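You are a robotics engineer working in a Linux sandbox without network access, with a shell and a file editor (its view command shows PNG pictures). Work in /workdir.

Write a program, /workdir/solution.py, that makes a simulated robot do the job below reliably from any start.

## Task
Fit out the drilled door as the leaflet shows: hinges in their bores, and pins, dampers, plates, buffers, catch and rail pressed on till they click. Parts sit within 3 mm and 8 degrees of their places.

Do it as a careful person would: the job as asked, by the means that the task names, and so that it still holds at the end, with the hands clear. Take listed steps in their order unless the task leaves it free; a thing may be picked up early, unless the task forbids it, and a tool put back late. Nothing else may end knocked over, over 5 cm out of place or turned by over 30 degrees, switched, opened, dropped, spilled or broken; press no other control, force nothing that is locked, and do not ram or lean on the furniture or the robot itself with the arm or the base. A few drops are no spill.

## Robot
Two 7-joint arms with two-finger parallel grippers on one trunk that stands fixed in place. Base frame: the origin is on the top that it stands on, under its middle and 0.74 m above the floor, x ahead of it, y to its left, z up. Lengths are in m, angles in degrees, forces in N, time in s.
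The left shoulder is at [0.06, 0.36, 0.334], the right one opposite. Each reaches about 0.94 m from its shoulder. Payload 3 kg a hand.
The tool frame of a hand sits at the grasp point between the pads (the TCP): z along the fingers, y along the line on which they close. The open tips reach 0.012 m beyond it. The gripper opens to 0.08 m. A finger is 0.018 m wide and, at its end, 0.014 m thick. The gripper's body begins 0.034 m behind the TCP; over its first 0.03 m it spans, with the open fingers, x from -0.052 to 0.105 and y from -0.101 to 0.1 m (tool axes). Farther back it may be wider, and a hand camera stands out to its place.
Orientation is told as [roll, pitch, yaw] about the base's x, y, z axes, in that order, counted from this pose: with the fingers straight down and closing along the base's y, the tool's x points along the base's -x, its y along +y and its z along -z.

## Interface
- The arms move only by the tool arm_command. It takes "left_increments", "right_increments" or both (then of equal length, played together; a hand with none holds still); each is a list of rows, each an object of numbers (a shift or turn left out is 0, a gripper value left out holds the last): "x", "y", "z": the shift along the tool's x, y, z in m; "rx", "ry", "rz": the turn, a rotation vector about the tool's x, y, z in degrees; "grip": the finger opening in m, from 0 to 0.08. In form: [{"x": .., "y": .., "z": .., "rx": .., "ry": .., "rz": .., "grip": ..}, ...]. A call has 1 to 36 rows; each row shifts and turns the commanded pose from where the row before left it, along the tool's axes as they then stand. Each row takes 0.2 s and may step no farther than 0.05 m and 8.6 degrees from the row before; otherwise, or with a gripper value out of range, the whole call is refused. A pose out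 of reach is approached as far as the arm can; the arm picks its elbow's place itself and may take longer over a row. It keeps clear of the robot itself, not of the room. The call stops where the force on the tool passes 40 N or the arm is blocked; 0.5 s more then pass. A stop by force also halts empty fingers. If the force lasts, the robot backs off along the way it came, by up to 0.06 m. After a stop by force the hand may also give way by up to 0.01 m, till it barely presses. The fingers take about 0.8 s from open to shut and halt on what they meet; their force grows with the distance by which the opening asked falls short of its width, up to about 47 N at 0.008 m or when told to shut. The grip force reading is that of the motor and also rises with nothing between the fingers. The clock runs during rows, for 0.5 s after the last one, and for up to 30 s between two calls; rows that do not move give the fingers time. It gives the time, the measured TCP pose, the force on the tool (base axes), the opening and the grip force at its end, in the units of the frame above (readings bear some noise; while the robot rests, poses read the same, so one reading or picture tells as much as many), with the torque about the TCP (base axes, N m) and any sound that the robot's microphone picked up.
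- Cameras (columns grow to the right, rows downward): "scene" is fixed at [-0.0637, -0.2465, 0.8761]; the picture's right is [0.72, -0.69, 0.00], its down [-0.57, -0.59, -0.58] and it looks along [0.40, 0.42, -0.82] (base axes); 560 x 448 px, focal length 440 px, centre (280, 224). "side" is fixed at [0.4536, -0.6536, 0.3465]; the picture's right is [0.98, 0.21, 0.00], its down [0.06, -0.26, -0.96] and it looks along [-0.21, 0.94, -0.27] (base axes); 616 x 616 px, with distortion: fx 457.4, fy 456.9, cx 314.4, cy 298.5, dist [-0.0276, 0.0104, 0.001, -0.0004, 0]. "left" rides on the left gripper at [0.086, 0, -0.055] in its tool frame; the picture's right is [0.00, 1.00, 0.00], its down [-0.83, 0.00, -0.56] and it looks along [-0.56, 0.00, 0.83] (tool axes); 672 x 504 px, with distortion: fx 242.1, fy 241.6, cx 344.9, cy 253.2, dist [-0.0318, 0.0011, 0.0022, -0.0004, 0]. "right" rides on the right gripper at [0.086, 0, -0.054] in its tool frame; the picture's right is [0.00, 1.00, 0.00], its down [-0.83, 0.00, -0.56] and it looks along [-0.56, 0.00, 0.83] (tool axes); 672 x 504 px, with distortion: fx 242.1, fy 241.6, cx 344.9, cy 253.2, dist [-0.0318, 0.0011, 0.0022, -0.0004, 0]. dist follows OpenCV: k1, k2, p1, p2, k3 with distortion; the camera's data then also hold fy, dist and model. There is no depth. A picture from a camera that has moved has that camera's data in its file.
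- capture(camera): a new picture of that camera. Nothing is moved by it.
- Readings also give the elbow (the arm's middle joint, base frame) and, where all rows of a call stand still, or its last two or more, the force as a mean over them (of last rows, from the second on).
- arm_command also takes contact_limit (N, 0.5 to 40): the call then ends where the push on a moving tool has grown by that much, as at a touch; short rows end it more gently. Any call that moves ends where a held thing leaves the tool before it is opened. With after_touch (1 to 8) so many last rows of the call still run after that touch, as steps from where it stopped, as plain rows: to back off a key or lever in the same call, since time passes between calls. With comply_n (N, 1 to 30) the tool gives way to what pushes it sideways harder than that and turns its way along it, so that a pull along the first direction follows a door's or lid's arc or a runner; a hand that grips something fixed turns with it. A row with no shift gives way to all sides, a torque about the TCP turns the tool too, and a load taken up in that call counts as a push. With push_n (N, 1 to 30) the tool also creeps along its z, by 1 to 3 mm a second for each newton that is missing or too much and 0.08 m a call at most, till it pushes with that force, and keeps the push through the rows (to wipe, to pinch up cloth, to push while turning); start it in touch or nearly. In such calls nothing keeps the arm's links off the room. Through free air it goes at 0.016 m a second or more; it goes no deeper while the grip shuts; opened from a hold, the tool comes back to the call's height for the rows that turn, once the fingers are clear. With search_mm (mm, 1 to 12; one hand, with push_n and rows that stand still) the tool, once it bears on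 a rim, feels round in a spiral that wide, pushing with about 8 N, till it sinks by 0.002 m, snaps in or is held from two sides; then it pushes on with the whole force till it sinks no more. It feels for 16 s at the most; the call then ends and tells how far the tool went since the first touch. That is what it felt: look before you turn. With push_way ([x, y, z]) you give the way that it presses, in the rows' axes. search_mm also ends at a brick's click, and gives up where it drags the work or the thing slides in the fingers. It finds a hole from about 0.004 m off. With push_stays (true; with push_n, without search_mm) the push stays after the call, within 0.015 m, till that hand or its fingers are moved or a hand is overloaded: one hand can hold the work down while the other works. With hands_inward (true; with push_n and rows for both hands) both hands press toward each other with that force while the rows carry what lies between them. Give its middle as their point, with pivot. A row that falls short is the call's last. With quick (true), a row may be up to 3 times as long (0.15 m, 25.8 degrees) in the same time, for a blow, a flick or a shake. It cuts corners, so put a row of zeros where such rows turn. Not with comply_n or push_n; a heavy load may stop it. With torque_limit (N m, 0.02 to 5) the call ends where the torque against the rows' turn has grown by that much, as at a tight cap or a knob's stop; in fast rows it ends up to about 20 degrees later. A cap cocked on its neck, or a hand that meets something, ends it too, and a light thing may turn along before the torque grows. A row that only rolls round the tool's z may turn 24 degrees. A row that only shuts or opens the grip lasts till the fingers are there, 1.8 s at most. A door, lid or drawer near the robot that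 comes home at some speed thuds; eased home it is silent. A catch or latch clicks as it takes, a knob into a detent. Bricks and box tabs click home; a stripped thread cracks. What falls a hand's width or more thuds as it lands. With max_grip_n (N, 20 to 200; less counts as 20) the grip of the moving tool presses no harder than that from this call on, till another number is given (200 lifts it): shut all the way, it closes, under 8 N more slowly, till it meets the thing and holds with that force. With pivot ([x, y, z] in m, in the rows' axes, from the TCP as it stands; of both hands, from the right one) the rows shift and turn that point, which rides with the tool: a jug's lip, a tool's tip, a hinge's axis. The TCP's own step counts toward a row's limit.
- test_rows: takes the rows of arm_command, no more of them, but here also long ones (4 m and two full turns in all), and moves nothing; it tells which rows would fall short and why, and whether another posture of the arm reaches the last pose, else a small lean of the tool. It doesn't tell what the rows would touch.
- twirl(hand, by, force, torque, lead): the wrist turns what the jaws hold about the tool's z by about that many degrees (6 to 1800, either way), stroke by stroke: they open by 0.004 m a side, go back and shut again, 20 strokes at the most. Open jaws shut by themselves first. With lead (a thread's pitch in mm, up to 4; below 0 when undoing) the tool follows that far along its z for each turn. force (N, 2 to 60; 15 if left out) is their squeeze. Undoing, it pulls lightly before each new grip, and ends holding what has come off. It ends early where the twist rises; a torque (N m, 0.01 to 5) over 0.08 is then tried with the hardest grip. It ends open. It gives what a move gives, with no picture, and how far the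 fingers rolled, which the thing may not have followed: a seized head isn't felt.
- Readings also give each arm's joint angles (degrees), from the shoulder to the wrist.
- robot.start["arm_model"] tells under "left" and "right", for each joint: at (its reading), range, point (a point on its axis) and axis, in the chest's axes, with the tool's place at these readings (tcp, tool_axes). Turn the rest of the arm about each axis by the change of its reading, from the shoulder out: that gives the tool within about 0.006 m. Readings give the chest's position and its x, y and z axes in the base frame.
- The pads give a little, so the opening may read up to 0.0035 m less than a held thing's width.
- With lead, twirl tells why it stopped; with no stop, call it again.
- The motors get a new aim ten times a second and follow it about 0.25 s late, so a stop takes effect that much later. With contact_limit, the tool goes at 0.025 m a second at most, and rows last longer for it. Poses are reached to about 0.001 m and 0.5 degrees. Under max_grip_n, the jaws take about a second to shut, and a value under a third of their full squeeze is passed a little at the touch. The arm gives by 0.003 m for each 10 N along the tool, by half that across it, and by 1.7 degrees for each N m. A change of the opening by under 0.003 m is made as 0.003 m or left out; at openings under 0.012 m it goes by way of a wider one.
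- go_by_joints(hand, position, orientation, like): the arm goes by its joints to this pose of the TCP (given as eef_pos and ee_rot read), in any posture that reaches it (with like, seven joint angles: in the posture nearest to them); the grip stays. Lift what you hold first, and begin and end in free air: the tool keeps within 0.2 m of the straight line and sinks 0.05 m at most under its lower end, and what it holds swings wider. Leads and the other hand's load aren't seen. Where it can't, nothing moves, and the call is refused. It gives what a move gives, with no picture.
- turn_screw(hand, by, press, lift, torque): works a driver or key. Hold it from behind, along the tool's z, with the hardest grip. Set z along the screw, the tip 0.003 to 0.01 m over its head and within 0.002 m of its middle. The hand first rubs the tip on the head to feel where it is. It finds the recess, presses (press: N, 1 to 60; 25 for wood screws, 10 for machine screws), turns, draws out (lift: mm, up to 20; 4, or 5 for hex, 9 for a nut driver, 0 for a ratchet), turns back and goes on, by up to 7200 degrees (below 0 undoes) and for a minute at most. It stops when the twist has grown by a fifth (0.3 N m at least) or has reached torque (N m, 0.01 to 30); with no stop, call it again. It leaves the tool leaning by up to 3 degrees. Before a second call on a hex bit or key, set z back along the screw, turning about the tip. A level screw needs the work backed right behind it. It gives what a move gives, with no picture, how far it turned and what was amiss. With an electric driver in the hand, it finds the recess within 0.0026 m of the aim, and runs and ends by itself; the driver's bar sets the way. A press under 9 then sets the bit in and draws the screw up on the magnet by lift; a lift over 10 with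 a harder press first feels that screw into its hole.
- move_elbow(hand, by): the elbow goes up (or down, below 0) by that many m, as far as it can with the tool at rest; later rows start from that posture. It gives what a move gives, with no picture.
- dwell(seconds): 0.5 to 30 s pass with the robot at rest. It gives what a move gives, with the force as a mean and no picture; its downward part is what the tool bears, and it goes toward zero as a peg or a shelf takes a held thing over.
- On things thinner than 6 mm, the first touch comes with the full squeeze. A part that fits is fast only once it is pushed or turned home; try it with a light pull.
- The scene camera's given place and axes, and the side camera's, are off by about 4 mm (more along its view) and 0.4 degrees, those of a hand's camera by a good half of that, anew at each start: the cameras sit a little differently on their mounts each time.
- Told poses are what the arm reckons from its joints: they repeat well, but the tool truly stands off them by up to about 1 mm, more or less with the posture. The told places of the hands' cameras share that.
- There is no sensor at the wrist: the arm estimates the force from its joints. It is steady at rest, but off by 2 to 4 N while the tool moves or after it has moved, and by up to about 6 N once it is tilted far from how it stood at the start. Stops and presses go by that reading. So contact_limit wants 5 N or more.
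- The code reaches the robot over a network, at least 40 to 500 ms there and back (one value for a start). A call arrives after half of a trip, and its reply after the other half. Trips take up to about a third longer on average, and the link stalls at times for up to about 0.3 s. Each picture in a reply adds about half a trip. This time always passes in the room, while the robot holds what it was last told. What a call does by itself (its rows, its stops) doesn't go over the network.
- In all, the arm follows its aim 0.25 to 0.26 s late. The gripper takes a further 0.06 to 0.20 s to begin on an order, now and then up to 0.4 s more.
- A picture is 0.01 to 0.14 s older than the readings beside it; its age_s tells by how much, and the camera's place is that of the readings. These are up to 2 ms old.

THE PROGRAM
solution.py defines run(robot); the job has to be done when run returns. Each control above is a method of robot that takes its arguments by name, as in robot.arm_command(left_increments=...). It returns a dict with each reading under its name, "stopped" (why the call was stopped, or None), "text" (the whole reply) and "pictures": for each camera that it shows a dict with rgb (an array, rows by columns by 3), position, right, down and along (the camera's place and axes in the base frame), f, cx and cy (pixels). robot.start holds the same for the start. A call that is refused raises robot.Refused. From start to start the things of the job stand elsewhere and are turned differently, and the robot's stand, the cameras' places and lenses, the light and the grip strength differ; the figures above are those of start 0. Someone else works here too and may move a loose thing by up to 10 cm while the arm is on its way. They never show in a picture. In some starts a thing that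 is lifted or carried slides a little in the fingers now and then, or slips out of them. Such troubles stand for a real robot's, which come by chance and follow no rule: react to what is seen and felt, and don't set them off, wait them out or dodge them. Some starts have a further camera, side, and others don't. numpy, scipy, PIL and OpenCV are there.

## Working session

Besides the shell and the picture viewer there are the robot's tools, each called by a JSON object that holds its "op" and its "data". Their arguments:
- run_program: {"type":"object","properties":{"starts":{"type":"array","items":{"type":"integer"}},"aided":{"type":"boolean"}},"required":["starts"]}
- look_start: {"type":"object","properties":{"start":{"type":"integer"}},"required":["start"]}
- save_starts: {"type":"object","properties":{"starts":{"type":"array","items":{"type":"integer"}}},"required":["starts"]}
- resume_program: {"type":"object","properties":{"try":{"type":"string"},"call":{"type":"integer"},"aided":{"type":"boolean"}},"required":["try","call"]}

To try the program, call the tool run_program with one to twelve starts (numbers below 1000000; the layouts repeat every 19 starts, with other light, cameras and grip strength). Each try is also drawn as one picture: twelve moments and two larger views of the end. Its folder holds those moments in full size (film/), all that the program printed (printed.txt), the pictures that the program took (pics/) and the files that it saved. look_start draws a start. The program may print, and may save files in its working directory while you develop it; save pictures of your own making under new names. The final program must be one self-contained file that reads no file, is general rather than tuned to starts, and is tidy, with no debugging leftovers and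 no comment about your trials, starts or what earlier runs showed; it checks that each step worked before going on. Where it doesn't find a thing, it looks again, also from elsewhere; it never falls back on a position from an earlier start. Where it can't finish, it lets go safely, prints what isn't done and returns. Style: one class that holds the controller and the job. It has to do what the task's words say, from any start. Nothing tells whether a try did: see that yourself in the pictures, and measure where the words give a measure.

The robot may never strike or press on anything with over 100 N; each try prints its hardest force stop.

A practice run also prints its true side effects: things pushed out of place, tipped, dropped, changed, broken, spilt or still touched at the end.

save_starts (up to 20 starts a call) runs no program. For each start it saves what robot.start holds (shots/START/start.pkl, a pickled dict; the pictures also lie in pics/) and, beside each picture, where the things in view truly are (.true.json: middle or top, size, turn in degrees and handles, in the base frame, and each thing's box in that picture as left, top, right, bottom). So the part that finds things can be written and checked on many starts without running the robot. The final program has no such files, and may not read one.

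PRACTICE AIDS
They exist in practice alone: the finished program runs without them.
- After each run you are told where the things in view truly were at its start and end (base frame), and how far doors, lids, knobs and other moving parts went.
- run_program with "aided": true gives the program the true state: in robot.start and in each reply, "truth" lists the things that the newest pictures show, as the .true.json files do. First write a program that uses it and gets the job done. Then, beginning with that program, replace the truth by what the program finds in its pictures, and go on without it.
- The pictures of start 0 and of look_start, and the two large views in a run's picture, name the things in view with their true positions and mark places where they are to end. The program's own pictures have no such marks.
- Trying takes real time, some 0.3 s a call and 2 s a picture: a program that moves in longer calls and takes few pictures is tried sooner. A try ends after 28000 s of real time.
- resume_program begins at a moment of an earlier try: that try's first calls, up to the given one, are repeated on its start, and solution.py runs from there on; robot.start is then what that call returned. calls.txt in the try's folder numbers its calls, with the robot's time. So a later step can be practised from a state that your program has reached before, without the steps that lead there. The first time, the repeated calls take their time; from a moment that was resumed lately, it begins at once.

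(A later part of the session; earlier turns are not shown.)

```bash
cd /workdir; sed -n 420,790p dev/src/d_ctl.py
```

```text
        self.make_room(arm)
        poses = combine(self.door.pose, shift(grid(20, 90, 20) + 105 * Z), turn(Z, np.arange(0, 360, 45)), DOWN)
        joints, cost = best_postures(arm, poses, arm.joints, pull=0)
        turns = np.repeat(joints[np.argsort(cost)[:60], None], 4, 1)
        turns[..., 6] = arm.limits[6].mean() + np.array([-130, -45, 45, 130])
        room = self.room(arm, turns.reshape(-1, 7))[0].reshape(-1, 4)
        views = [self.capture(arm) for joints in turns[(room > 15).sum(1).argmax()]
                 if self.room(arm, joints[None])[0, 0] > 15 and self.travel(arm, joints)]
        pose, matched, visible = fit(DOOR, self.door.pose, views, self.scenery(self.door), (20, 20, 0.001, 0.2, 0.2, 5),
                                     (6, 5, 4, 3, 2, 1.5, 1, 1, 0.8, 0.8), calibrate=True)
        if len(views) < 3 or matched < 0.4 * visible:
            raise Setback("the %s camera cannot be calibrated" % arm.name)
        arm.correction = inv(views[0].told) @ views[0].pose
        self.door.pose = self.door_in_overview = shift(pose[:3, 3]) @ turn(Z, turn_vector(pose)[2])
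        self.log("calibrated", len(views), matched / visible, pose[:3, 3], turn_vector(pose), arm.correction[:3, 3], turn_vector(arm.correction) * 10)

    def survey(self, arm, middle, reach, count):
        """Looks over an area afresh and notes the loose parts in it."""
        self.make_room(arm)
        self.spread(arm)
        points = grid(*reach, 3) + middle
        points[..., 2] = floor(points.reshape(-1, 3), self.supports()).reshape(points.shape[:2]) + 7
        ground = clearance(place(shift(points), [cylinder(1, 0, 1)]),
                           [*self.fixed[1:], *solids_of(self.leaflet)], 8.0) > 6
        views = self.observe(arm, points[::14, ::14][ground[::14, ::14]] + 15 * Z, 250, count)
        for thing in self.board, self.door, self.leaflet:
            self.refit(thing, views, (3, 3, 0.001, 0.001, 0.001, 1))
        self.door_in_overview = self.door.pose
        self.parts = [part for part in self.parts
                      if part.seat or (abs(centre(part) - middle)[:2] > np.subtract(reach, 15)).any()]
        if not any(part.shape is RAIL for part in self.parts):
            self.find_rail(views, points[8::16, 8::16][ground[8::16, 8::16]])
        screens = self.scenery()
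        views = [without(view, self.things(), screens) for view in views]
        for rated, form, pose in discover(points, ground, views, self.supports(), screens):
            if all(clearance(place(pose, form.solids), solids_of(part)) > -1 for part in self.parts):
                self.add_part(form, pose, rated)

    def find_rail(self, views, spots):
        """Looks for the rail in its rack, and else lying about the spots."""
        rail = self.add_part(RAIL, self.board.pose @ at(0, -315, 5) @ turn(Z, 90), 0)
        if self.refit(rail, views, (1, 1, 0.5, 1, 1, 0.5)):
            return
        self.parts.pop()
        screens = self.scenery()
        views = [without(view, self.things(), screens) for view in views]
        readings = [reading for spot in spots if (best := clearest(views, spot, screens, 2))
                    for reading in recognise([RAIL], spot, best, self.supports(), screens, 32, coarse=4)]
        readings = [self.scan_rail(pose, clearest(views, put(pose, RAIL.middle), screens, 4) or views, screens)
                    for _, _, pose in sorted(readings, key=lambda reading: -reading[0])[:4]]
        rated, pose = max(readings, key=lambda reading: reading[0], default=(0, None))
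        if rated > 1.5 * RAIL.evidence:
            self.add_part(RAIL, settled(RAIL, pose), rated)

    def scan_rail(self, guess, views, screens):
        frame = shift(put(guess, RAIL.middle)) @ turn(Z, np.degrees(np.arctan2(guess[1, 1], guess[0, 1])))
        return scan(RAIL, guess, frame, (4, 4, 1.5, 4, 2, 3), views, screens, self.random)

    def survey_table(self):
        for arm in self.arms:
            self.survey(arm, put(self.board.pose, [15, 275 * arm.side, 0]), (315, 300), 7)

    def handiest(self, spot):
        """The arm that is best placed to look at a spot; after setbacks, at times the other one."""
        arm = min(self.arms, key=lambda arm: abs(norm((spot - arm.shoulder)[:2]) - 450))
        return self.other(arm) if self.snags % 4 == 3 else arm

    def look_round(self):
        """Looks afresh at the place from which a part has gone."""
        spot = self.mislaid[-1]
        self.survey(self.handiest(spot), spot, (140, 140), 4)
        self.doubts.append(self.mislaid.pop())

    def find_door(self, arm):
        """Finds the door again from above."""
        self.make_room(arm)
        views = self.observe(arm, put(self.door.pose, grid(110, 170, 55).reshape(-1, 3) + 2 * Z), 260, 3)
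        if not self.refit(self.door, views, (5, 5, 0.001, 0.001, 0.001, 2)):
            pose, share = locate(DOOR, self.on_board(self.door.pose), (120, 120), views, ())
            if share < 0.3:
                raise Setback("the door is not to be seen")
            self.relocate(self.door, pose)
        self.door_in_overview, self.door_in_doubt = self.door.pose, False
        for seat in self.seats:
            if seat.shape is HINGE and seat.part and not self.pinned(seat):
                self.check_hinge(seat.part, views)

    def pinned(self, cup):
        return any(seat.part and seat.shape is PIN and norm((seat.pose - cup.pose)[:3, 3]) < 40 for seat in self.seats)

    def check_hinge(self, part, views):
        """A hinge that has turned or risen in its bore counts as loose again."""
        poses = combine(part.pose, shift(np.outer([0, 5, 10], Z)), turn(Z, np.arange(-30, 31, 5)))
        scores = sweep(HINGE, poses, np.zeros((1, 3)), views, self.scenery(part), 2)
        pose = fit(HINGE, poses[scores.argmax()], views, self.scenery(part), (1, 1, 2, 3, 3, 5))[0]
        error = inv(part.pose) @ pose
        self.log("hinge off by", error[:3, 3], turn_vector(error))
        if error[2, 3] > 3 or abs(turn_vector(error)[2]) > 4:
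            part.pose = pose
            self.unseat(part)

    def examine(self, part):
        """What the thing at a part's place is and how it lies, seen from close by; None if there is nothing."""
        arm = self.handiest(centre(part))
        self.make_room(arm)
        self.spread(arm)
        views, form = self.close_views(arm, part, 3), part.shape
        if form is RAIL:
            rated, pose = self.scan_rail(part.pose, views, self.scenery(part))
        else:
            rated, form, pose = recognise(SMALL_PARTS, centre(part), views, self.supports(), self.scenery(part),
                                          hints=[(form, part.pose), (form, part.pose @ form.flip)])[0]
        self.log("inspect", part.shape.name, form.name, rated, pose[2, 2], put(pose, form.middle))
        if rated > form.evidence:
            return rated, form, settled(form, pose, Z / 2 + part.pose[:3, 2] * (part.shape is form))

    def inspect(self, part):
        """Makes sure of a loose part before it is taken."""
        reading = self.examine(part)
        if not reading:
            self.lose(part)
            raise Setback("the %s is not where it was" % part.shape.name)
        expected = part.shape
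        part.rating, part.shape, part.pose = reading
        if part.shape is not expected:
            raise Setback("that is no %s" % expected.name)

    # ------------------------------------------------------------ planning

    def ways(self, arm, poses, grasps, part, rise, least=0.4, pull=0):
        """For each grasp, the easiest of the part's poses to use it at: cost, pose and joint angles.

        The hand has to be free to rise by so much and to back off along its fingers.
        """
        obstacles = self.scenery(part)
        tools, which = combine(poses, grasps["pose"]), np.tile(np.arange(len(grasps)), len(poses))
        alive = np.nonzero((tilt(tools) < 50) & (abs(tools[:, 2, 1]) < (0.6 if arm.load else 0.45)))[0]
        hands = hands_of(grasps)
        snug = clearance(place(tools[alive], hands[which[alive]]), obstacles, 4.0)
        alive, snug = alive[snug > least], snug[snug > least]
        tools, which = tools[alive], which[alive]
        gap = np.min([clearance(place(moved, hands[which]), obstacles, 7.0) for moved in (
            at(z=4) @ tools, at(z=rise / 2) @ tools, at(z=rise) @ tools, tools @ at(z=-STAND_OFF / 2),
            tools @ at(z=-STAND_OFF))], 0)
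        joints, strain = best_postures(arm, tools, arm.joints, pull)
        for moved in at(z=rise) @ tools, tools @ at(z=-STAND_OFF):
            strain = np.clip(best_postures(arm, moved, joints, 0.02)[1] - 2, strain, strain + 12)
        strain += 3 * (abs(joints[:, 4]) > 100)
        strain += blocked(tools[:, :3, 3] + 2 * Z, (tools @ at(z=-STAND_OFF / 2) @ CAMERA)[:, :3, 3], obstacles)
        partner = grown(arm_solids(self.other(arm), self.other(arm).parked)[0], 9)
        limbs = np.concatenate([arm_solids(arm, joints)[1], place(tools, PALM[-1:])], 1)
        strain += crowding(np.minimum(clearance(limbs, [*obstacles, *partner], 40.0),
                                      clearance(place(at(z=50), limbs), partner, 40.0)), 5, 10)
        found = Record(cost=np.full((len(poses), len(grasps)), np.inf), joints=np.zeros((len(poses), len(grasps), 7)))
        found.joints.reshape(-1, 7)[alive] = joints
        found.cost.flat[alive] = (grasps["cost"][which] + (tilt(tools) / 35) ** 2 + crowding(gap, least, 1.5) + strain
                                  + crowding(snug, least, 1) / 2 + self.random.uniform(0, self.snags % 12, len(alive)))
        best = found.cost.argmin(0), np.arange(len(grasps))
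        return Record(cost=found.cost[best], poses=poses[best[0]], joints=found.joints[best])

    def target(self, seat):
        return self.door.pose @ seat.pose

    def fitting_costs(self, arm, part, seat):
        """How hard it is to fit the part with each of its grasps."""
        form = part.shape
        cost, fitting = np.full(len(form.grasps), np.inf), form.grasps["use"] == FITTING
        if form is seat.shape:
            cost[fitting] = self.ways(arm, self.target(seat) @ form.symmetry, form.grasps[fitting], part,
                                      form.travel + HOVER).cost
        return cost

    def meeting(self, giver, part, grasp, onward):
        """How to pass a part held by this grasp to the other hand, given the onward costs of that hand's grasps."""
        form, taker, draw = part.shape, self.other(giver), self.random.integers
        choices = np.repeat(np.argsort(onward)[:80], len(form.symmetry))
        choices = self.random.permutation(choices[np.isfinite(onward[choices])])[:500]
        takes = form.grasps[choices]
        takes["pose"] = form.symmetry[draw(len(form.symmetry), size=len(takes))] @ takes["pose"]
        hands = hands_of(takes, 4)
        giving = place(grasp["pose"], hand_solids(grasp["width"]))
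        leaving = place(grasp["pose"] @ shift([0 * Z, -15 * Z]), hand_solids(grasp["width"] + SPREAD)).reshape(-1, 4, 4)
        gap = np.minimum(clearance(place(takes["pose"] @ at(z=-15), hands), giving, 8.0),
                         clearance(place(takes["pose"], hands), [*giving, *leaving], 8.0))
        cost = onward[choices] + crowding(gap, 1.2, 2)
        if not np.isfinite(cost).any():
            return Record(cost=np.inf)
        k = self.random.choice(np.argsort(cost)[:min(25, np.isfinite(cost).sum())], 4000)
        spots = self.random.uniform([230, -120, 110], [400, 120, 220], (4000, 3))
        poses = shift(spots) @ turn(Rotation.random(4000, self.random).as_rotvec(degrees=True))
        gives, gets = poses @ grasp["pose"], poses @ takes["pose"][k]
        cost = (cost[k] + (tilt(gives) / 70) ** 2 + (tilt(gets) / 70) ** 2 + spots[:, 2] / 200
                + giver.side * (gives[:, 1, 2] - gets[:, 1, 2]) + 1.5)
        i = np.argsort(cost)[:400]
        (give_joints, give_strain), (get_joints, get_strain) = (
            best_postures(arm, tools[i], arm.joints, pull=0) for arm, tools in ((giver, gives), (taker, gets)))
        cost, plans = cost[i] + give_strain + get_strain, [Record(cost=np.inf)]
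        for j in np.argsort(cost)[:min(40, np.isfinite(cost).sum())]:
            limbs = [np.concatenate(arm_solids(arm, joints[j])[:2])
                     for arm, joints in ((giver, give_joints), (taker, get_joints))]
            palms = [place(tools[i[j]], PALM) for tools in (gives, gets)]
            gap = min(clearance(limbs[0], [*limbs[1], *palms[1]], 60.0), clearance(limbs[1], palms[0], 60.0),
                      clearance(np.concatenate([limbs[0][3:], limbs[1][3:], *palms]), self.scenery(part), 60.0),
                      clearance(np.concatenate(palms), self.unknown, 60.0) + 25)
            plans.append(Record(cost=cost[j] + crowding(gap, 20, 15), pose=poses[i[j]], grasp=takes[k[i[j]]],
                                give_joints=give_joints[j], get_joints=get_joints[j]))
        return min(plans, key=lambda plan: plan.cost)

    def drags(self, part):
        """Plans to draw or roll a part under the fingertips to where there is more room round it."""
        edges, obstacles = put(part.pose, part.shape.edges[:, :3]), self.scenery(part)
        top = edges[edges[:, 2] > edges[:, 2].max() - 1].mean(0)
        pulls, below = put(turn(Z, np.arange(0, 360, 10)), [30 * X])[:, 0], floor(top[None], self.supports())
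        moved = place(shift(0.5 * pulls + 3 * Z) @ part.pose, part.shape.solids)
        higher = [solid for solid in obstacles if solid[2, 3] + solid[3, 2] > below + 1]
        leeway = (clearance(moved, self.fixed[1:], 120.0) / 2 + clearance(moved, higher, 25.0)
                  - abs(pulls @ part.pose[:3, 2]) * (part.shape.shaft > 0) / 10)
        plans, left = [], leeway + self.random.uniform(0, 1 + 3 * self.doubt(part), len(pulls))
        for _ in range(3):
            i = left.argmax()
            left[pulls @ pulls[i] > 0.9 * 30 ** 2] = -np.inf
            trails = inv(part.pose) @ strokes(top + Z, pulls[i], obstacles, self.random)
            lengths = norm(trails[-1] - trails[0], axis=(1, 2))
            for arm in self.arms:
                ways = [self.ways(arm, part.pose[None], listed(poses, 0, 0, 0), part, 30) for poses in trails]
                cost = np.max([way.cost for way in ways], 0) - lengths / 10 + (leeway.max() - leeway[i]) / 2
                j = cost.argmin()
                plans.append(Record(cost=cost[j] + 34 - 4 * part.tries + 2 * self.doubt(part), arm=arm, use=DRAGGING,
                                    grasp=listed(trails[0], 0, 0, 0)[j], joints=ways[0].joints[j],
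                                    pull=lengths[j] * unit(pulls[i])))
        return plans

    def plan(self, part, seat):
        """Which arm takes a loose part and how: to fit it, to pass it on, or to bring it into the open."""
        form, plans = part.shape, []
        onward = {arm.name: self.fitting_costs(arm, part, seat) for arm in self.arms}

        def picks(arm, poses, grasps):
            ways = self.ways(arm, poses, grasps, part, 60, least=0.4 + 0.4 * part.tries)
            grasps = grasps.copy()
            grasps["pose"] = inv(part.pose) @ ways.poses @ grasps["pose"]
            return ways.cost, grasps, ways.joints

        def consider(i, use, rest):
            plans.append(Record(cost=cost[i] + rest, arm=arm, grasp=grasps[i], use=use, joints=joints[i]))

        for arm in self.arms:
            cost, grasps, joints = picks(arm, part.pose @ form.symmetry, form.grasps)
            direct = (cost + onward[arm.name]).argmin()
            consider(direct, FITTING, onward[arm.name][direct])
            consider(cost.argmin(), MOVING, 17 + 10 * part.moves)
            left, theirs = cost.copy(), onward[self.other(arm).name]
            left[grasps["use"] == FITTING] += 2
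            for _ in range(8):
                i = left.argmin()
                if left[i] + theirs.min() + 5 < min(plan.cost for plan in plans):
                    consider(i, PASSING, 2 + self.meeting(arm, part, grasps[i], theirs).cost)
                left += 2 * (norm(form.grasps["pose"] - form.grasps["pose"][i], axis=(1, 2)) < 8)
                left[i] = np.inf
        for good_enough in 20, 27, 34:
            if min(plan.cost for plan in plans) > good_enough:
                tight = tight_grasps(form, part.pose, self.scenery(part), self.random)
                for arm in self.arms:
                    cost, grasps, joints = picks(arm, part.pose[None], tight)
                    consider(cost.argmin(), MOVING, 18 + 10 * part.moves)
        if min(plan.cost for plan in plans) > 35 - 4 * part.tries:
            plans += self.drags(part)
        self.log("plans", form.name, [(p.arm.name[0], "MPFD"[p.use], round(float(p.cost), 1)) for p in plans if p.cost < 99])
        best = min(plans, key=lambda plan: plan.cost)
        if not np.isfinite(best.cost):
            raise Setback("no way to take the %s" % form.name)
        return best

    # ------------------------------------------------------------ handling

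    def held(self, arm):
        """The grasp by which the arm holds its load now."""
        grasp = np.array([arm.grasp])
        grasp["pose"] = inv(arm.load.pose) @ arm.pose
        return grasp

    def approach(self, arm, part, grasp, joints):
        """Brings the open fingers to a part, after a last look at it; gives by what pose they miss it."""
        hold = grasp["pose"]
        self.grip(arm, grasp["opening"])
        self.go_to(arm, part.pose @ hold @ at(z=-STAND_OFF), joints)
        before = centre(part)
        view = self.single_out(part, self.capture(arm))
        seen = self.refit(part, [view], (0.5, 0.5, 0.3, 0.3, 0.3, 1), (3, 2, 1.5, 1, 0.8))
        if not seen or norm(centre(part) - before) > 3.5:
            raise Setback("the %s has been moved" % part.shape.name)
        self.steer(arm, part.pose @ hold @ at(z=-14))
        self.glide(arm, part.pose @ hold @ at(z=0 if grasp["width"] else 5), step=2, contact_limit=6)
        self.log("reached", (inv(part.pose @ hold) @ arm.pose)[:3, 3], turn_vector(inv(part.pose @ hold) @ arm.pose))
        return inv(part.pose @ hold) @ arm.pose

    def take(self, arm, part, grasp, joints):
        """Closes the fingers on a part."""
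        miss = self.approach(arm, part, grasp, joints)
        if norm(miss[:3, 3]) < 3.5:
            self.grip(arm, 0)
        error = arm.opening - grasp["width"] + 0.5
        if error > 2 or error < (0.4 * -grasp["width"] - 2 if grasp["use"] == MOVING else -3):
            self.withdraw(arm, grasp["opening"])
            raise Setback("the fingers do not close on the %s" % part.shape.name)
        part.pose = arm.pose @ inv(grasp["pose"] @ shift(miss[:3, 3] * [1, 0, 1]) @ turn(turn_vector(miss) * Y))
        arm.load, arm.grasp = part, grasp

    def withdraw(self, arm, opening=None):
        """Lets go and backs off."""
        arm.load = None
        self.grip(arm, opening or arm.opening + SPREAD + 0.5)
        self.glide(arm, arm.pose @ at(z=-STAND_OFF), step=12)

    def drag(self, arm, part, plan):
        """Draws or rolls a part along under the shut fingertips."""
        self.approach(arm, part, plan.grasp, plan.joints)
        self.glide(arm, shift(plan.pull) @ arm.pose, step=1.2, push_n=8, push_way=(-arm.pose[2, :3]).tolist())
        self.glide(arm, arm.pose @ at(z=-STAND_OFF), step=8)
        self.lose(part)

    def doubt(self, part):
        """How often a part has been lost sight of at this part's place."""
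        return sum(norm((centre(part) - spot)[:2]) < 8 for spot in self.doubts)

    def choose(self, seat):
        """The loose part to take next: one that bars the seat, else one well seen, not hemmed in, or on the door."""
        home = Record(shape=seat.shape, pose=self.target(seat))
        loose = [part for part in self.parts if not part.seat]
        loose = ([part for part in loose if gap_between(part, home) < (8 if seat.steps < 25 else 19)]
                 or [part for part in loose if part.shape is seat.shape])

        def promise(part):
            near = [norm(centre(one) - centre(part)) for one in loose]
            on_door = (abs(put(inv(self.door.pose), centre(part)))[:2] < [110, 180]).all()
            return (min(part.rating / part.shape.radius, 3) - part.tries - self.doubt(part)
                    - np.exp(-np.divide(near, 25)).sum() + 2 * on_door)

        return max(loose, key=promise, default=None)

    def fetch(self, seat):
        """Picks up a part for the seat."""
        part = self.choose(seat)
        if not part or part.tries > 3:
            self.survey_table()
            raise Setback("no %s within reach" % seat.shape.name)
        try:
            self.inspect(part)
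            self.compare(part)
            plan = self.plan(part, seat)
            self.make_room(plan.arm)
            if plan.use == DRAGGING:
                return self.drag(plan.arm, part, plan)
            self.take(plan.arm, part, plan.grasp, plan.joints)
        except Setback:
            part.tries += 1
            raise
        part.next = plan.use
        self.glide(plan.arm, at(z=max(30, part.shape.travel + 8)) @ plan.arm.pose, step=5)

    def place_load(self, arm, views, leeway):
        """Finds how the load sits between the pads; tells whether the views show it. One view can only confirm it."""
        part, screens = arm.load, self.scenery(arm.load)
        if part.shape is RAIL:
            return self.place_rail(arm, views)
        form = HELD_PLATE if part.shape is PLATE else part.shape
        pinch, angles = arm.pose @ at(z=5), np.arange(-24, 25, 6)
        poses = pinch @ turn(Y, angles) @ inv(pinch) @ part.pose
        shifts = grid(9, 9, 1.5).reshape(-1, 3) @ arm.pose[:3, [0, 2, 1]].T
        scores = sweep(form, poses, shifts, views, screens, 1.5)
        scores -= 0.15 * abs(angles)[:, None] + 0.5 * norm(shifts, axis=1)
```

```bash
cd /workdir; sed -n 790,1102p dev/src/d_ctl.py
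```

```text
        scores -= 0.15 * abs(angles)[:, None] + 0.5 * norm(shifts, axis=1)
        i, j = np.unravel_index(scores.argmax(), scores.shape)
        fits = [fit(form, pose, views, screens, leeway, frame=pinch)[0]
                for pose in (part.pose, shift(shifts[j]) @ poses[i], part.pose @ form.flip)]
        ratings = np.array([rating(form, pose, views, screens) for pose in fits])
        ratings -= [0, 4, 12 + 100 * (form is HELD_PLATE)]
        self.log("load", form.name, len(views), ratings, shifts[j], angles[i], (fits[ratings.argmax()] - part.pose)[:3, 3], turn_vector(fits[ratings.argmax()] @ inv(part.pose)))
        best = fits[ratings.argmax()]
        stray = norm(put(best, form.edges[:, :3]) - put(fits[0], form.edges[:, :3]), axis=1).max()
        seen = ratings.max() > form.evidence * 2 / 3 and (len(views) > 1 or stray < 2.5)
        if seen:
            part.pose = best
        return seen

    def place_rail(self, arm, views):
        """Finds how the rail sits between the pads, in which its round bar also rolls."""
        part, along = arm.load, put(inv(arm.load.pose), arm.pose[:3, 3])[1]
        if len(views) == 1 and abs(along) < 15:
            frame, spread = part.pose @ at(0, along, 45), (0.3, 2, 1, 2, 1, 0.5)
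        elif len(views) == 1:
            return False
        else:
            frame, spread = arm.pose @ at(z=5), (3, 2, 3, 5, 5, 5)
        rated, pose = scan(RAIL, part.pose, frame, spread, views, self.scenery(part), self.random, toll=5)
        self.log("load rail", len(views), rated, (inv(frame) @ pose @ inv(part.pose) @ frame)[:3, 3], turn_vector(inv(frame) @ pose @ inv(part.pose) @ frame))
        if rated > RAIL.evidence:
            part.pose = pose
        return rated > RAIL.evidence

    def sight_load(self, arm):
        """Finds the load by the camera of the hand that holds it."""
        return self.place_load(arm, [self.single_out(arm.load, self.capture(arm))], (0.5, 0.2, 0.5, 0.5, 1.5, 0.5))

    def sight_load_across(self, arm):
        """Finds the load by the camera of the other hand."""
        viewer = self.other(arm)
        self.spread(viewer)
        if not self.place_load(arm, self.close_views(viewer, arm.load, 2), (2, 2, 2, 1.5, 2.5, 1.5)):
            raise Setback("the %s is not seen between the fingers" % arm.load.shape.name)

    def hold_out(self, arm):
        """Holds the load out toward the other hand, where nothing hides it."""
        spins = turn(Z, self.random.uniform(-180, 180, 6))
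        poses = at(330, 50 * arm.side, 170) @ turn(X, -45 * arm.side) @ spins @ DOWN
        joints, cost = best_postures(arm, poses, arm.joints)
        self.go_to(arm, poses[cost.argmin()], joints[cost.argmin()])

    def hand_over(self, giver, seat):
        """Passes the load to the other hand."""
        part, taker = giver.load, self.other(giver)
        self.sight_load(giver)
        onward = self.fitting_costs(taker, part, seat)
        plan = self.meeting(giver, part, self.held(giver)[0], onward)
        if not np.isfinite(plan.cost):
            raise Setback("the hands cannot meet")
        self.make_room(giver)
        self.go_to(giver, plan.pose @ inv(part.pose) @ giver.pose, plan.give_joints)
        self.sight_load_across(giver)
        hand = place(part.pose @ plan.grasp["pose"], hand_solids(plan.grasp["opening"]))
        if clearance(hand, place(giver.pose, hand_solids(giver.opening))) < 0:
            raise Setback("the %s has slid in the fingers" % part.shape.name)
        self.take(taker, part, plan.grasp, plan.get_joints)
        part.next = FITTING
        self.withdraw(giver)

    def put_down(self, arm):
        """Lays the load on a free place of the door, where both hands can get at it; if it can, so that it rests."""
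        part, form = arm.load, arm.load.shape
        self.make_room(arm)
        spots = put(self.door.pose, [[x, y, 0] for x in (25, -55) for y in (0, 30, -30, 110, -110)])
        others = self.scenery(part, self.door, self.board)
        free = clearance(place(shift(spots), [cylinder(form.radius, 1, 30)]), others, 40.0)
        variety = self.random.uniform(0, 5 * (part.moves + self.snags), len(spots))
        spot = spots[(free - np.arange(len(spots)) + variety).argmax()]
        rests = [poses for poses in resting_poses(form, spot, self.supports()) if poses[0, 2, 3] > spot[2] - 1]
        as_held = inv(arm.pose) @ part.pose
        overhang = max(put(as_held, form.edges[:, :3])[:, 2].max(), 12)
        hanging = shift(spot + overhang * Z) @ turn(Z, np.arange(0, 360, 20)) @ DOWN @ as_held
        for poses in combine(np.concatenate(rests), form.symmetry), hanging:
            way = self.ways(arm, at(z=1.5) @ poses, self.held(arm), part, 40, -1.5)
            if np.isfinite(way.cost[0]):
                break
        else:
            raise Setback("no place to lay the %s" % form.name)
        goal = way.poses[0] @ inv(part.pose) @ arm.pose
        self.go_to(arm, at(z=14) @ goal, way.joints[0])
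        if not self.glide(arm, at(z=-6) @ goal, step=1, contact_limit=5):
            self.lift(arm, 0.6)
        part.moves, part.tries = part.moves + 1, 0
        self.withdraw(arm)

    # ------------------------------------------------------------ fitting

    def push(self, arm, force):
        """Pushes straight down, easing off what presses sideways, till a click is heard or the tool sinks no more."""
        clicks, idle, ease = self.clicks, arm.force, 0 * Z
        for attempt in range(6):
            before = arm.pose[2, 3]
            rows = [dict(zip("xyz", (ease @ arm.pose[:3, :3] / 2000).tolist()))] * 2 + [{}] * 6
            self.command(arm, rows, push_n=force, push_way=(-arm.pose[2, :3]).tolist())
            ease = SIDEWAYS_GIVE * (arm.force - idle) * [1, 1, 0]
            if self.clicks > clicks or before - arm.pose[2, 3] < 1 and (norm(ease) < 0.7 or attempt > 1):
                return

    def sight_door(self, arm):
        """Corrects the door's pose for this posture of the arm; gives the view."""
        view = self.capture(arm)
        if not self.refit(self.door, [view], (3, 3, 1, 0.02, 0.02, 1)):
            self.door_in_doubt = True
            raise Setback("the door has been moved")
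        return view

    def hold_over(self, arm, seat):
        """Brings the load precisely over its seat; gives the tool's pose at which it will be home."""
        part, form = arm.load, seat.shape
        self.make_room(arm)
        way = self.ways(arm, self.target(seat) @ form.symmetry, self.held(arm), part, form.travel + HOVER, -1)
        if not np.isfinite(way.cost[0]):
            part.next = PASSING if self.snags < 4 else MOVING
            raise Setback("the %s cannot be fitted as it is held" % form.name)
        turned = inv(self.target(seat)) @ way.poses[0]

        def above(height):
            return at(z=form.travel + height) @ self.target(seat) @ turned @ inv(part.pose) @ arm.pose

        self.go_above(arm, above(HOVER), way.joints[0])
        if (not self.sight_load(arm) or seat.misses % 3) and self.snags % 4 != 3:
            if self.snags:
                self.hold_out(arm)
            self.sight_load_across(arm)
            self.make_room(arm)
        if not np.isfinite(self.ways(arm, self.target(seat) @ turned[None], self.held(arm), part, HOVER, -2).cost[0]):
            raise Setback("the %s has slid in the fingers" % form.name)
        self.compare(part)
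        self.go_near(arm, above(HOVER), way.joints[0])
        view = self.sight_door(arm)
        if form is not RAIL and not self.refit(part, [view], (0.3, 0.1, 0.3, 0.3, 1, 0.3), (2, 1.5, 1, 0.8),
                                               arm.pose @ at(z=5)):
            self.sight_load(arm)
        self.compare(part)
        self.steer(arm, above(5))
        return above(-form.travel)

    def insert(self, arm, seat):
        """Sets the load on its seat, feels for the way in, pushes it home and lets go."""
        part, form = arm.load, seat.shape
        home, clicks = self.hold_over(arm, seat), self.clicks

        def higher(height):
            return (part.pose - self.target(seat))[2, 3] > height and self.clicks == clicks

        rim = form.travel - 3.5
        self.glide(arm, shift((self.target(seat) - part.pose)[:3, 3] - 2 * Z) @ arm.pose, step=2, contact_limit=8)
        self.log("height", (part.pose - self.target(seat))[2, 3], "of", form.travel)
        for aside in HOPS if form in (HINGE, RAIL) else ():
            if higher(rim - 1):
                self.lift(arm, 4)
                self.steer(arm, shift(aside + (form.travel + 5) * Z) @ home)
                self.glide(arm, shift(aside - 2 * Z) @ home, step=1.5, contact_limit=7)
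                self.log("height hop", aside, (part.pose - self.target(seat))[2, 3])
        if form.shaft and higher(4 if form is RAIL else rim):
            self.push(arm, 14)
        if form not in (HINGE, RAIL) and higher(rim):
            self.command(arm, [{}] * 3, push_n=12, search_mm=4, push_way=(-arm.pose[2, :3]).tolist())
            self.log("searched", (part.pose - self.target(seat))[2, 3], (part.pose - self.target(seat))[:2, 3])
        if higher(1.5 if form is HINGE else -3) and not higher(4 if form is RAIL else rim):
            self.push(arm, 12 if form is HINGE else 26)
        self.log("pushed", (part.pose - self.target(seat))[2, 3], (part.pose - self.target(seat))[:2, 3], self.clicks - clicks)
        error = (part.pose - self.target(seat))[:3, 3]
        if self.clicks == clicks and (error[2] < -3 or higher(3 if form in (HINGE, RAIL) else form.travel - 5)):
            self.lift(arm, form.travel + HOVER - error[2])
            self.door_in_doubt = True
            seat.misses += 1
            raise Setback("the %s does not go in" % form.name)
        self.withdraw(arm)
        part.seat, seat.part, part.pose = seat, part, self.target(seat)
        seat.done = form is HINGE or self.clicks > clicks
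        self.sight_door(arm)
        self.compare(part)
        self.log("SEATED", form.name, seat.done)

    def press(self, seat):
        """Presses a part that sits on its seat with the fingertips till it clicks."""
        part, form = seat.part, seat.shape
        ways = [self.ways(arm, part.pose @ form.symmetry, form.presses, part, 30, pull=0.015) for arm in self.arms]
        arm, way = min(zip(self.arms, ways), key=lambda pair: pair[1].cost.min())
        i, clicks = way.cost.argmin(), self.clicks
        if not np.isfinite(way.cost[i]):
            raise Setback("no way to press the %s" % form.name)
        relative = inv(part.pose) @ way.poses[i] @ form.presses["pose"][i]
        self.make_room(arm)
        self.grip(arm, form.presses["opening"][i])
        self.go_near(arm, at(z=max(form.travel, 20) + 5) @ part.pose @ relative, way.joints[i])
        self.sight_door(arm)
        home = part.pose @ relative
        self.steer(arm, at(z=max(form.travel, 12) + 2) @ home)
        missing = self.glide(arm, at(z=-6) @ home, step=2, contact_limit=7) and self.clicks == clicks
        for force in 18, 30:
            if not missing and self.clicks == clicks:
                self.push(arm, force)
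        if not missing and self.clicks == clicks:
            self.glide(arm, at(z=-8) @ arm.pose, step=1)
        height = (arm.pose - home)[2, 3]
        self.lift(arm, max(form.travel, 30))
        self.log("PRESSED", form.name, height, self.clicks - clicks, missing)
        seat.done = self.clicks > clicks
        if missing:
            self.lose(part)
        elif not seat.done:
            self.review(seat, height)
        if not seat.done:
            raise Setback("the %s does not click" % form.name)

    def review(self, seat, height):
        """Looks at a part that does not click at this height; unless it sits as it should, it counts as loose again."""
        part, home = seat.part, self.target(seat)
        part.pose = at(z=max(height, 0)) @ home
        _, form, pose = self.examine(part) or (0, part.shape, part.pose)
        square = form is seat.shape and pose[2, 2] > 0.9 and norm(put(pose - home, form.middle)[:2]) < 4
        if form is PLATE and height < 3:
            pose = pose @ form.flip
        elif square and (height < 3 or form is not RAIL and self.snags < 2):
            part.pose, seat.done = home, height < 3 and self.snags > 1
            return
        part.shape, part.pose = form, pose
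        self.unseat(part)

    # ------------------------------------------------------------ the job

    def holder(self):
        return next((arm for arm in self.arms if arm.load), None)

    def advance(self, seat):
        """Does the next thing that brings a part home to the seat."""
        arm = self.holder()
        if self.door_in_doubt:
            self.find_door(arm or self.handiest(centre(self.door)))
        elif self.mislaid and not arm:
            self.look_round()
        else:
            if seat.part:
                self.press(seat)
            elif not arm:
                self.fetch(seat)
            elif arm.load.shape is not seat.shape:
                self.put_down(arm)
            elif arm.load.next == FITTING:
                self.insert(arm, seat)
            elif arm.load.next == PASSING:
                self.hand_over(arm, seat)
            else:
                self.put_down(arm)
            self.snags = 0

    def fill_seats(self):
        """Works on the seats in their order, and changes the approach when setbacks recur."""
        while seat := next((seat for seat in self.seats if not seat.done), None):
            seat.steps += 1
            if seat.steps > 80 or self.snags > 28:
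                raise Setback("the %s cannot be brought home" % seat.shape.name)
            try:
                self.advance(seat)
            except (Setback, self.robot.Refused) as reason:
                self.snags += 1
                self.log("SETBACK", reason)
                print("Trying again:", reason)
                if self.holder() and self.snags % 4 == 0:
                    part = self.holder().load
                    part.next = {FITTING: MOVING, MOVING: PASSING, PASSING: FITTING}[part.next]
            self.checkpoint()

    def persist(self, action, *arguments):
        for tries_left in 2, 1, 0:
            try:
                return action(*arguments)
            except Setback:
                if not tries_left:
                    raise

    def let_go(self, arm):
        """Lays down what the hand still holds, or at least lowers it till it bears."""
        try:
            self.persist(self.put_down, arm)
        except Setback:
            if arm.load:
                self.glide(arm, at(z=-min(arm.pose[2, 3], 170)) @ arm.pose, step=5, contact_limit=6)
                self.withdraw(arm)

    def run(self):
        try:
            self.persist(self.find_workplace)
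            for arm in self.arms:
                self.persist(self.calibrate, arm)
            self.persist(self.survey_table)
            self.checkpoint()
            self.fill_seats()
        except (Setback, self.robot.Refused) as reason:
            print("Stopped:", reason)
        self.finish()

    def finish(self):
        for action, arm in product((self.let_go, self.park), self.arms):
            try:
                if arm.load or action == self.park:
                    self.persist(action, arm)
            except (Setback, self.robot.Refused) as reason:
                print("While clearing the hands:", reason)
        missing = [seat.shape.name for seat in self.seats if not seat.done]
        print("Not fitted: " + ", ".join(missing) if missing else "The door is fitted out.")


def run(robot):
    DoorFitter(robot).run()
```

```bash
cd /workdir; cat dev/src/c_vis.py
```

```text
from b_things import *


# ---------------------------------------------------------------- seeing

def make_view(picture, correction, screens):
    axes = np.transpose([picture[key] for key in ("right", "down", "along")])
    told = shift(1000 * np.array(picture["position"])) @ turn(turn_vector(axes))
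    rgb = picture["rgb"].astype(np.float32)
    smooth = cv2.GaussianBlur(np.log(rgb + 25), (0, 0), 0.9)
    du, dv = (cv2.Sobel(smooth, -1, *order, scale=1 / 8) for order in ((1, 0), (0, 1)))
    tensor = np.dstack([(du * du - dv * dv).mean(2), (2 * du * dv).mean(2)])
    white = np.median(rgb[-50:], axis=(0, 1))
    red, green, blue = np.moveaxis(cv2.GaussianBlur(rgb, (0, 0), 0.7) * (white.mean() / white) + 8, 2, 0)
    hue, tinge = np.log(red / blue), np.log(green * green / red / blue)
    tints = np.dstack([np.minimum((80 - green) / 20, (0.3 - tinge) / 0.15) - np.maximum(abs(hue) - 0.3, 0) * 5,
                       (hue - 0.55) / 0.35, np.minimum(-hue - 0.35, np.log(blue / green)) / 0.25]).clip(0, 1)
    return Record(told=told, pose=told @ correction, rgb=rgb, tensor=tensor, tints=tints, screens=screens,
                  noise=np.sqrt(np.median(norm(tensor, axis=2))), distortion=picture.get("dist", np.zeros(5)),
                  focus=np.array([picture["f"], picture.get("fy", picture["f"])]),
                  centre=np.array([picture["cx"], picture["cy"]]))


def project(view, points):
    local = (points - view.pose[:3, 3]) @ view.pose[:3, :3]
    x, y = np.moveaxis(np.clip(local[..., :2] / np.maximum(local[..., 2:], 1e-3), -2, 2), -1, 0)
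    k1, k2, p1, p2, k3 = view.distortion
    r = x * x + y * y
    gain = 1 + r * (k1 + r * (k2 + r * k3))
    return np.stack([x * gain + 2 * p1 * x * y + p2 * (r + 2 * x * x),
                     y * gain + 2 * p2 * x * y + p1 * (r + 2 * y * y)], -1) * view.focus + view.centre


def sample(image, pixels):
    return cv2.remap(image, pixels.astype(np.float32), None, cv2.INTER_LINEAR)


def in_sight(view, points, screens):
    pixels = project(view, points)
    inside = ((pixels > 6) & (pixels < np.array(view.rgb.shape[1::-1]) - 7)).all(-1)
    eye, screens = view.pose[:3, 3], np.concatenate([view.screens, np.reshape(screens, (-1, 4, 4))])
    if inside.any():
        middle = points[inside].mean(0)
        spread, way = norm(points[inside] - middle, axis=1).max(), eye - middle
        along = np.clip((screens[:, :3, 3] - middle) @ way / (way @ way), 0, 1)[:, None]
        near = norm(screens[:, :3, 3] - middle - along * way, axis=1) < spread + norm(screens[:, 3, :3], axis=1)
        inside[inside] = ~blocked(points[inside], eye, screens[near])
    return inside


def outline(form, poses, view, screens, every=1):
    """The edge samples of a shape at several poses, and which of them the view shows."""
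    eyes = put(inv(poses), view.pose[None, :3, 3])
    edges = [np.broadcast_to(form.edges, (len(poses),) + form.edges.shape)]
    for solid in form.turned:
        x, y, _ = np.moveaxis((eyes - solid[:3, 3]) @ solid[:3, :3], 2, 0)
        flank = line(*np.outer([-1, 1], solid[:3, 2] * solid[3, 2]) + solid[:3, 3], form.step)
        for side in (1, -1):
            angle = np.arctan2(y, x) + side * np.arccos(np.minimum(1, solid[3, 0] / np.hypot(x, y)))
            offset = solid[3, 0] * np.stack([np.cos(angle), np.sin(angle)], 2) @ solid[:3, :2].T
            edges.append(flank + np.pad(offset, ((0, 0), (0, 0), (0, 4))))
    edges = np.concatenate(edges, 1)[:, ::every]
    own = edges[..., :3].reshape(-1, 3)
    shown = ~blocked(own, np.repeat(eyes[:, 0], edges.shape[1], 0), form.solids).reshape(edges.shape[:2])
    points, ways = put(poses, edges[..., :3]), edges[..., 3:6] @ poses[:, :3, :3].transpose(0, 2, 1)
    shown[shown] = in_sight(view, points[shown], screens)
    pixels = project(view, points)
    normals = unit((project(view, points + ways / 2) - pixels)[..., ::-1] * [1, -1])
    lengths = every * edges[..., 6] * norm(np.cross(ways, unit(view.pose[:3, 3] - points)), axis=2)
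    return points, pixels, normals, lengths * shown


def nearest_edges(view, pixels, normals, sigma):
    """For each sample, the offset in pixels of the likeliest picture edge, and the trust in it."""
    steps = np.arange(-2.5 * sigma - 1, 2.5 * sigma + 1.01, 0.5)
    tensor = sample(view.tensor, pixels[:, None] + steps[:, None] * normals[:, None])
    energy = norm(tensor, axis=2) + 1e-12
    u, v = normals.T[..., None]
    aligned = np.maximum((tensor[..., 0] * (u * u - v * v) + tensor[..., 1] * 2 * u * v) / energy, 0)[:, 1:-1]
    before, peak, after = np.sqrt([energy[:, :-2], energy[:, 1:-1], energy[:, 2:]])
    offset = steps[1:-1] + np.clip((before - after) / np.minimum(before - 2 * peak + after, -1e-9) / 4, -0.5, 0.5)
    trust = ((peak >= before) & (peak > after)) * aligned ** 2 * np.exp(-(offset / sigma) ** 2 / 2) / (
        1 + (3 * view.noise / peak) ** 2)
    best = np.arange(len(pixels)), trust.argmax(1)
    return offset[best], trust[best]


def fit(form, pose, views, screens, slack=(20, 20, 20, 30, 30, 30), sigmas=(3, 2, 1.5, 1.2, 1, 0.8, 0.8),
        frame=None, calibrate=False):
    """Moves a shape onto the edges in the views.

    Slack is how far it is expected to shift and turn: in the base's axes about its middle, or in
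    the given frame. With calibrate, the mounting of the camera is corrected too.
    Gives the pose, and the matched and the visible edge length.
    """
    stiffness = 1 / np.square(tuple(slack) + ((4, 4, 6, 0.6, 0.6, 0.6) if calibrate else (1e-4,) * 6))
    total, axes = np.zeros(12), np.eye(3) if frame is None else frame[:3, :3]
    for sigma in sigmas:
        pivot = put(pose, form.middle) if frame is None else frame[:3, 3]
        matrix, pull, matched, visible = np.diag(stiffness), -stiffness * total, 0, 0
        for view in views:
            edges = outline(form, pose[None], view, screens)
            points, pixels, normals, lengths = (part[edges[3] > 0] for part in edges)
            if len(points):
                offset, trust = nearest_edges(view, pixels, normals, sigma)
                slope = 10 * ((project(view, points + np.eye(3)[:, None] / 10) - pixels) * normals).sum(2).T
                rows = np.c_[slope @ axes, np.radians(np.cross(points - pivot, slope)) @ axes,
                             -slope @ view.pose[:3, :3],
                             -np.radians(np.cross(points - view.pose[:3, 3], slope)) @ view.pose[:3, :3]]
                matrix += rows.T @ (rows * trust[:, None])
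                pull += rows.T @ (trust * offset)
                matched, visible = matched + trust @ lengths, visible + lengths.sum()
        change = np.linalg.solve(matrix, pull)
        total += change
        pose = shift(pivot + axes @ change[:3]) @ turn(axes @ change[3:6]) @ shift(-pivot) @ pose
        for view in views if calibrate else ():
            view.pose = view.pose @ shift(change[6:9]) @ turn(change[9:])
    return pose, matched, visible


def colouring(form, poses, view, screens, nudges=np.zeros((1, 2))):
    """How well the tints in the view agree with the shape's spots, for each pose and each nudge in pixels."""
    score = np.zeros((len(poses), len(nudges)))
    for point, facing, tint in form.spots:
        points = put(poses, [point])[:, 0]
        faces = (poses[:, :3, :3] @ facing * unit(view.pose[:3, 3] - points)).sum(1) >= 0.25 * norm(facing)
        seen = sample(view.tints, project(view, points)[:, None] + nudges)[..., tint]
        score += (faces & in_sight(view, points, screens))[:, None] * 24 * (seen - 0.65)
    return score


def sharpness(view, point):
    """The view's pixels per mm at a point."""
    return view.focus[0] / norm(view.pose[:3, 3] - point)


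def sweep(form, poses, shifts, views, screens, tolerance):
    """A coarse score for each of the poses, moved by each of the small shifts."""
    middle, scores = put(poses, [form.middle]).mean((0, 1)), 0
    for view in views:
        _, pixels, normals, lengths = outline(form, poses, view, screens, every=1 + len(form.edges) // 130)
        nudges = project(view, middle + shifts) - project(view, middle)
        energy = norm(view.tensor, axis=2) + 1e-12
        strength = energy / (energy + (5 * view.noise) ** 2)
        angle = np.arctan2(view.tensor[..., 1], view.tensor[..., 0])
        size = 2 * int(tolerance * sharpness(view, middle) / 2 + 0.5) + 1
        maps = np.array([cv2.blur(cv2.dilate(strength * np.maximum(np.cos(angle - k * np.pi / 4), 0) ** 2,
                                             np.ones((size, size))), (size, size)) for k in range(8)], np.float32)
        way = np.round(np.arctan2(normals[..., 1], normals[..., 0]) * 8 / np.pi).astype(int) % 8
        i, j = np.nonzero(lengths)
        stride = [1, maps.shape[2]]
        index = way[i, j] * maps[0].size + np.round(pixels[i, j]).astype(int) @ stride
        score = colouring(form, poses, view, screens, nudges)
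        for k, nudge in enumerate(np.round(nudges).astype(int) @ stride):
            score[:, k] += np.bincount(i, lengths[i, j] * (maps.take(index + nudge, mode="clip") - 0.45), len(poses))
        scores = scores + score / len(views)
    return scores


def rating(form, pose, views, screens):
    """How strongly the views speak for a shape at a pose, in mm of edge."""
    total = 0
    for view in views:
        _, pixels, normals, lengths = (part[0] for part in outline(form, pose[None], view, screens))
        total += lengths @ (nearest_edges(view, pixels, normals, 1.3)[1] - 0.3)
        total += colouring(form, pose[None], view, screens).item()
    return total / len(views)


def scan(form, guess, frame, spread, views, screens, random, toll=0):
    """The best (rating, pose) of many round a guess, for a shiny thing whose reflections mimic edges.

    Spread is how far it may be shifted and turned in the frame; each such distance from the guess costs the toll.
    """
    def judged(pose):
        pose = fit(form, pose, views, screens, np.divide(spread, 3), (2, 1.5, 1.2, 1, 0.8), frame)[0]
        move = inv(frame) @ pose @ inv(guess) @ frame
        return rating(form, pose, views, screens) - toll * norm(np.r_[move[:3, 3], turn_vector(move)] / spread), pose

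    readings = [judged(guess)]
    for scale in 1, 1, 0.5, 0.5, 0.25:
        moves = random.normal(0, scale, (300, 6)) * spread
        poses = random.choice([pose for _, pose in readings], 300)
        poses = frame @ shift(moves[:, :3]) @ turn(moves[:, 3:]) @ inv(frame) @ poses
        scores = sweep(form, poses, np.zeros((1, 3)), views, screens, 1 + scale)[:, 0]
        readings += [judged(pose) for pose in poses[np.argsort(-scores)[:8]]]
        readings = sorted(readings, key=lambda reading: -reading[0])[:3]
    return readings[0]


def floor(points, solids):
    """The height of the highest of the upright solids under each point."""
    local = (points - solids[:, None, :3, 3]) @ solids[:, :3, :3]
    under = (abs(local[..., :2]) <= solids[:, 3:, :2]).all(2)
    return (under * (solids[:, 2, 3:] + solids[:, 3, 2:3])).max(0)


def resting_poses(form, spot, supports):
    """Poses in which the shape could rest about a spot: flat, leaning over a step, or stuck in a hole."""
    around = spot + put(turn(Z, np.arange(0, 360, 45)), [[0.8 * form.radius, 0, 0]])[:, 0]
    heights = floor(around, supports)
    downhill = (heights.mean() - heights) @ (around - spot)
    leans = [(np.eye(4), height) for height in np.unique(np.round(np.r_[heights, floor(spot[None], supports)]))]
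    if np.ptp(heights) > 3 and not form.shaft:
        leans.append((turn(unit(np.cross(Z, downhill)), 22), heights.min()))
    groups = []
    for down, (lean, height) in product(form.rests, leans):
        upright = np.eye(4)
        upright[:3, :3] = Rotation.align_vectors([-Z], [down])[0].as_matrix()
        is_round = len(form.turned) == 2 and abs(down[2]) == 1
        poses = lean @ turn(Z, np.arange(0, 1 if is_round else 360, 10.0)) @ upright @ shift(-form.middle)
        lowest = put(poses, form.edges[:, :3])[..., 2].min(1)
        groups.append(shift(spot * [1, 1, 0] + np.outer(height - lowest, Z)) @ poses)
        if form.shaft and down[2] == -1 and height > 20:
            groups += [at(z=-depth) @ groups[-1] for depth in (form.shaft / 2, form.shaft)]
    return groups


def recognise(forms, spot, views, supports, screens, reach=12, coarse=1, hints=()):
    """The likeliest (rating, shape, pose) readings of the thing near a spot, best first."""
    shifts = grid(reach, reach, 2 * coarse).reshape(-1, 3)
    shifts = shifts[norm(shifts, axis=1) <= reach + coarse]
    guesses = []
    for form in forms:
        groups = resting_poses(form, spot, supports)
        scores = sweep(form, np.concatenate(groups), shifts, views, screens, 1.5 * coarse)
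        best = []
        for poses, score in zip(groups, np.split(scores, np.cumsum([len(poses) for poses in groups]))):
            for _ in range(min(2, len(poses))):
                i, j = np.unravel_index(score.argmax(), score.shape)
                best.append((score[i, j], form, shift(shifts[j]) @ poses[i]))
                score[np.arange(i - 3, i + 4) % len(score)] = -np.inf
        guesses += sorted(best, key=lambda guess: -guess[0])[:6]
    guesses.sort(key=lambda guess: -guess[0])
    readings = []
    for form, pose in [guess[1:] for guess in guesses[:8 // coarse]] + list(hints):
        pose = fit(form, pose, views, screens, (3 * coarse, 3 * coarse, 1.5, 4, 4, 8),
                   (5,) * (coarse - 1) + (2.5, 2, 1.5, 1.2, 1))[0]
        readings.append((rating(form, pose, views, screens), form, pose))
    return sorted(readings, key=lambda reading: -reading[0])


def without(view, things, screens):
    """A copy of the view that lacks the edges of known things."""
    known = np.zeros(view.tensor.shape, np.float32)
    for thing in things:
        _, pixels, normals, lengths = (part[0] for part in outline(thing.shape, thing.pose[None], view, screens))
        half = 0.7 * thing.shape.step * sharpness(view, thing.pose[:3, 3]) + 1
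        for pixel, (u, v) in zip(pixels[lengths > 0], normals[lengths > 0]):
            ends = np.round([pixel + half * np.array([v, -u]), pixel - half * np.array([v, -u])]).astype(int)
            cv2.line(known, *ends.tolist(), (u * u - v * v, 2 * u * v), 7)
    alike = (known * view.tensor).sum(2, keepdims=True) > 0.5 * norm(view.tensor, axis=2, keepdims=True)
    return Record(**{**vars(view), "tensor": view.tensor * ~alike})


def grid(half_x, half_y, step):
    """A table of level points about the origin."""
    x, y = (step * np.arange(-(half // step), half // step + 1) for half in (half_x, half_y))
    return np.stack(np.meshgrid(x, y, [0.0], indexing="ij"), -1)[:, :, 0]


def locate(form, guess, reach, views, screens):
    """The pose of a large shape that stands within reach of a guess, and the share of its edges that match."""
    poses = combine(shift(grid(*reach, 24)), guess, turn(Z, np.arange(-12, 13, 3)))
    shifts = grid(8, 8, 8).reshape(-1, 3)
    scores = sweep(form, poses, shifts, views, screens, 9)
    fits = [fit(form, shift(shifts[scores[i].argmax()]) @ poses[i], views, screens, (20, 20, 0.001, 0.001, 0.001, 5),
                (5, 5, 4, 3, 2.5, 2, 1.5, 1.5)) for i in np.argsort(-scores.max(1))[:5]]
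    pose, matched, visible = max(fits, key=lambda result: result[1])
    return pose, matched / (visible + 100)


def prominence(points, views, screens):
    """How much each point of a table of points 3 mm apart stands out in all views, by each tint and by edges."""
    total, weights = 0, 0.05
    for view in views:
        energy, way = norm(view.tensor, axis=2), view.pose[:3, 3] - points
        cues = sample(np.dstack([view.tints, energy / (energy + 0.045 ** 2)]), project(view, points))
        weight = (in_sight(view, points.reshape(-1, 3), screens).reshape(way.shape[:2])
                  * (view.focus[0] * way[..., 2] / (way ** 2).sum(2)) ** 2)[..., None]
        total, weights = total + weight * np.sqrt(cv2.GaussianBlur(cues, (0, 0), 1.2)), weights + weight
    cues = (total / weights) ** 2
    return np.dstack([cv2.GaussianBlur(cues[..., :3], (0, 0), 0.8), cv2.GaussianBlur(cues[..., 3], (0, 0), 3.5)])


def clearest(views, point, screens, count):
    """Those of the views that show a point and what is round it best."""
    around = point + grid(8, 8, 8).reshape(-1, 3)
    worth = np.array([in_sight(view, around, screens).mean() * sharpness(view, point)
                      * unit(view.pose[:3, 3] - point)[2] for view in views])
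    return [views[i] for i in np.argsort(-worth)[:count] if worth[i] > 0.4 * worth.max()]


def settled(form, pose, up=Z):
    """The pose, made to lie flat if it nearly does. A plate's ends look alike: its top is taken to point up."""
    if form is PLATE and pose[:3, 2] @ up < 0:
        pose = pose @ form.flip
    for down in -Z, *form.rests:
        lean = np.cross(pose[:3, :3] @ unit(down), -Z)
        if pose[2, :3] @ unit(down) < -0.995:
            pivot = put(pose, form.middle)
            return shift(pivot) @ turn(np.degrees(lean)) @ shift(-pivot) @ pose
    return pose


def discover(points, ground, views, supports, screens):
    """The (rating, shape, pose) of the small parts that the views show on the given ground."""
    readings = []
    kinds = ([PIN], [BUFFER], [CATCH], [HINGE, DAMPER, PLATE])
    scores = np.moveaxis(prominence(points, views, screens), 2, 0) * ground
    for forms, score, least in zip(kinds, scores, (0.27, 0.3, 0.15, 0.27)):
        for spot in points[(score == cv2.dilate(score, np.ones((7, 7)))) & (score > least)]:
            if best := clearest(views, spot, screens, 4):
                readings += recognise(forms, spot, best, supports, screens, 0.3 * forms[0].radius + 4)[:1]
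    parts = []
    for rated, form, pose in sorted(readings, key=lambda reading: -reading[0]):
        if rated > form.evidence and all(clearance(place(pose, form.solids), place(other_pose, other.solids))
                                             > (-0.5 if other.shaft else 3) for _, other, other_pose in parts):
            parts.append((rated, form, settled(form, pose)))
    return parts
```

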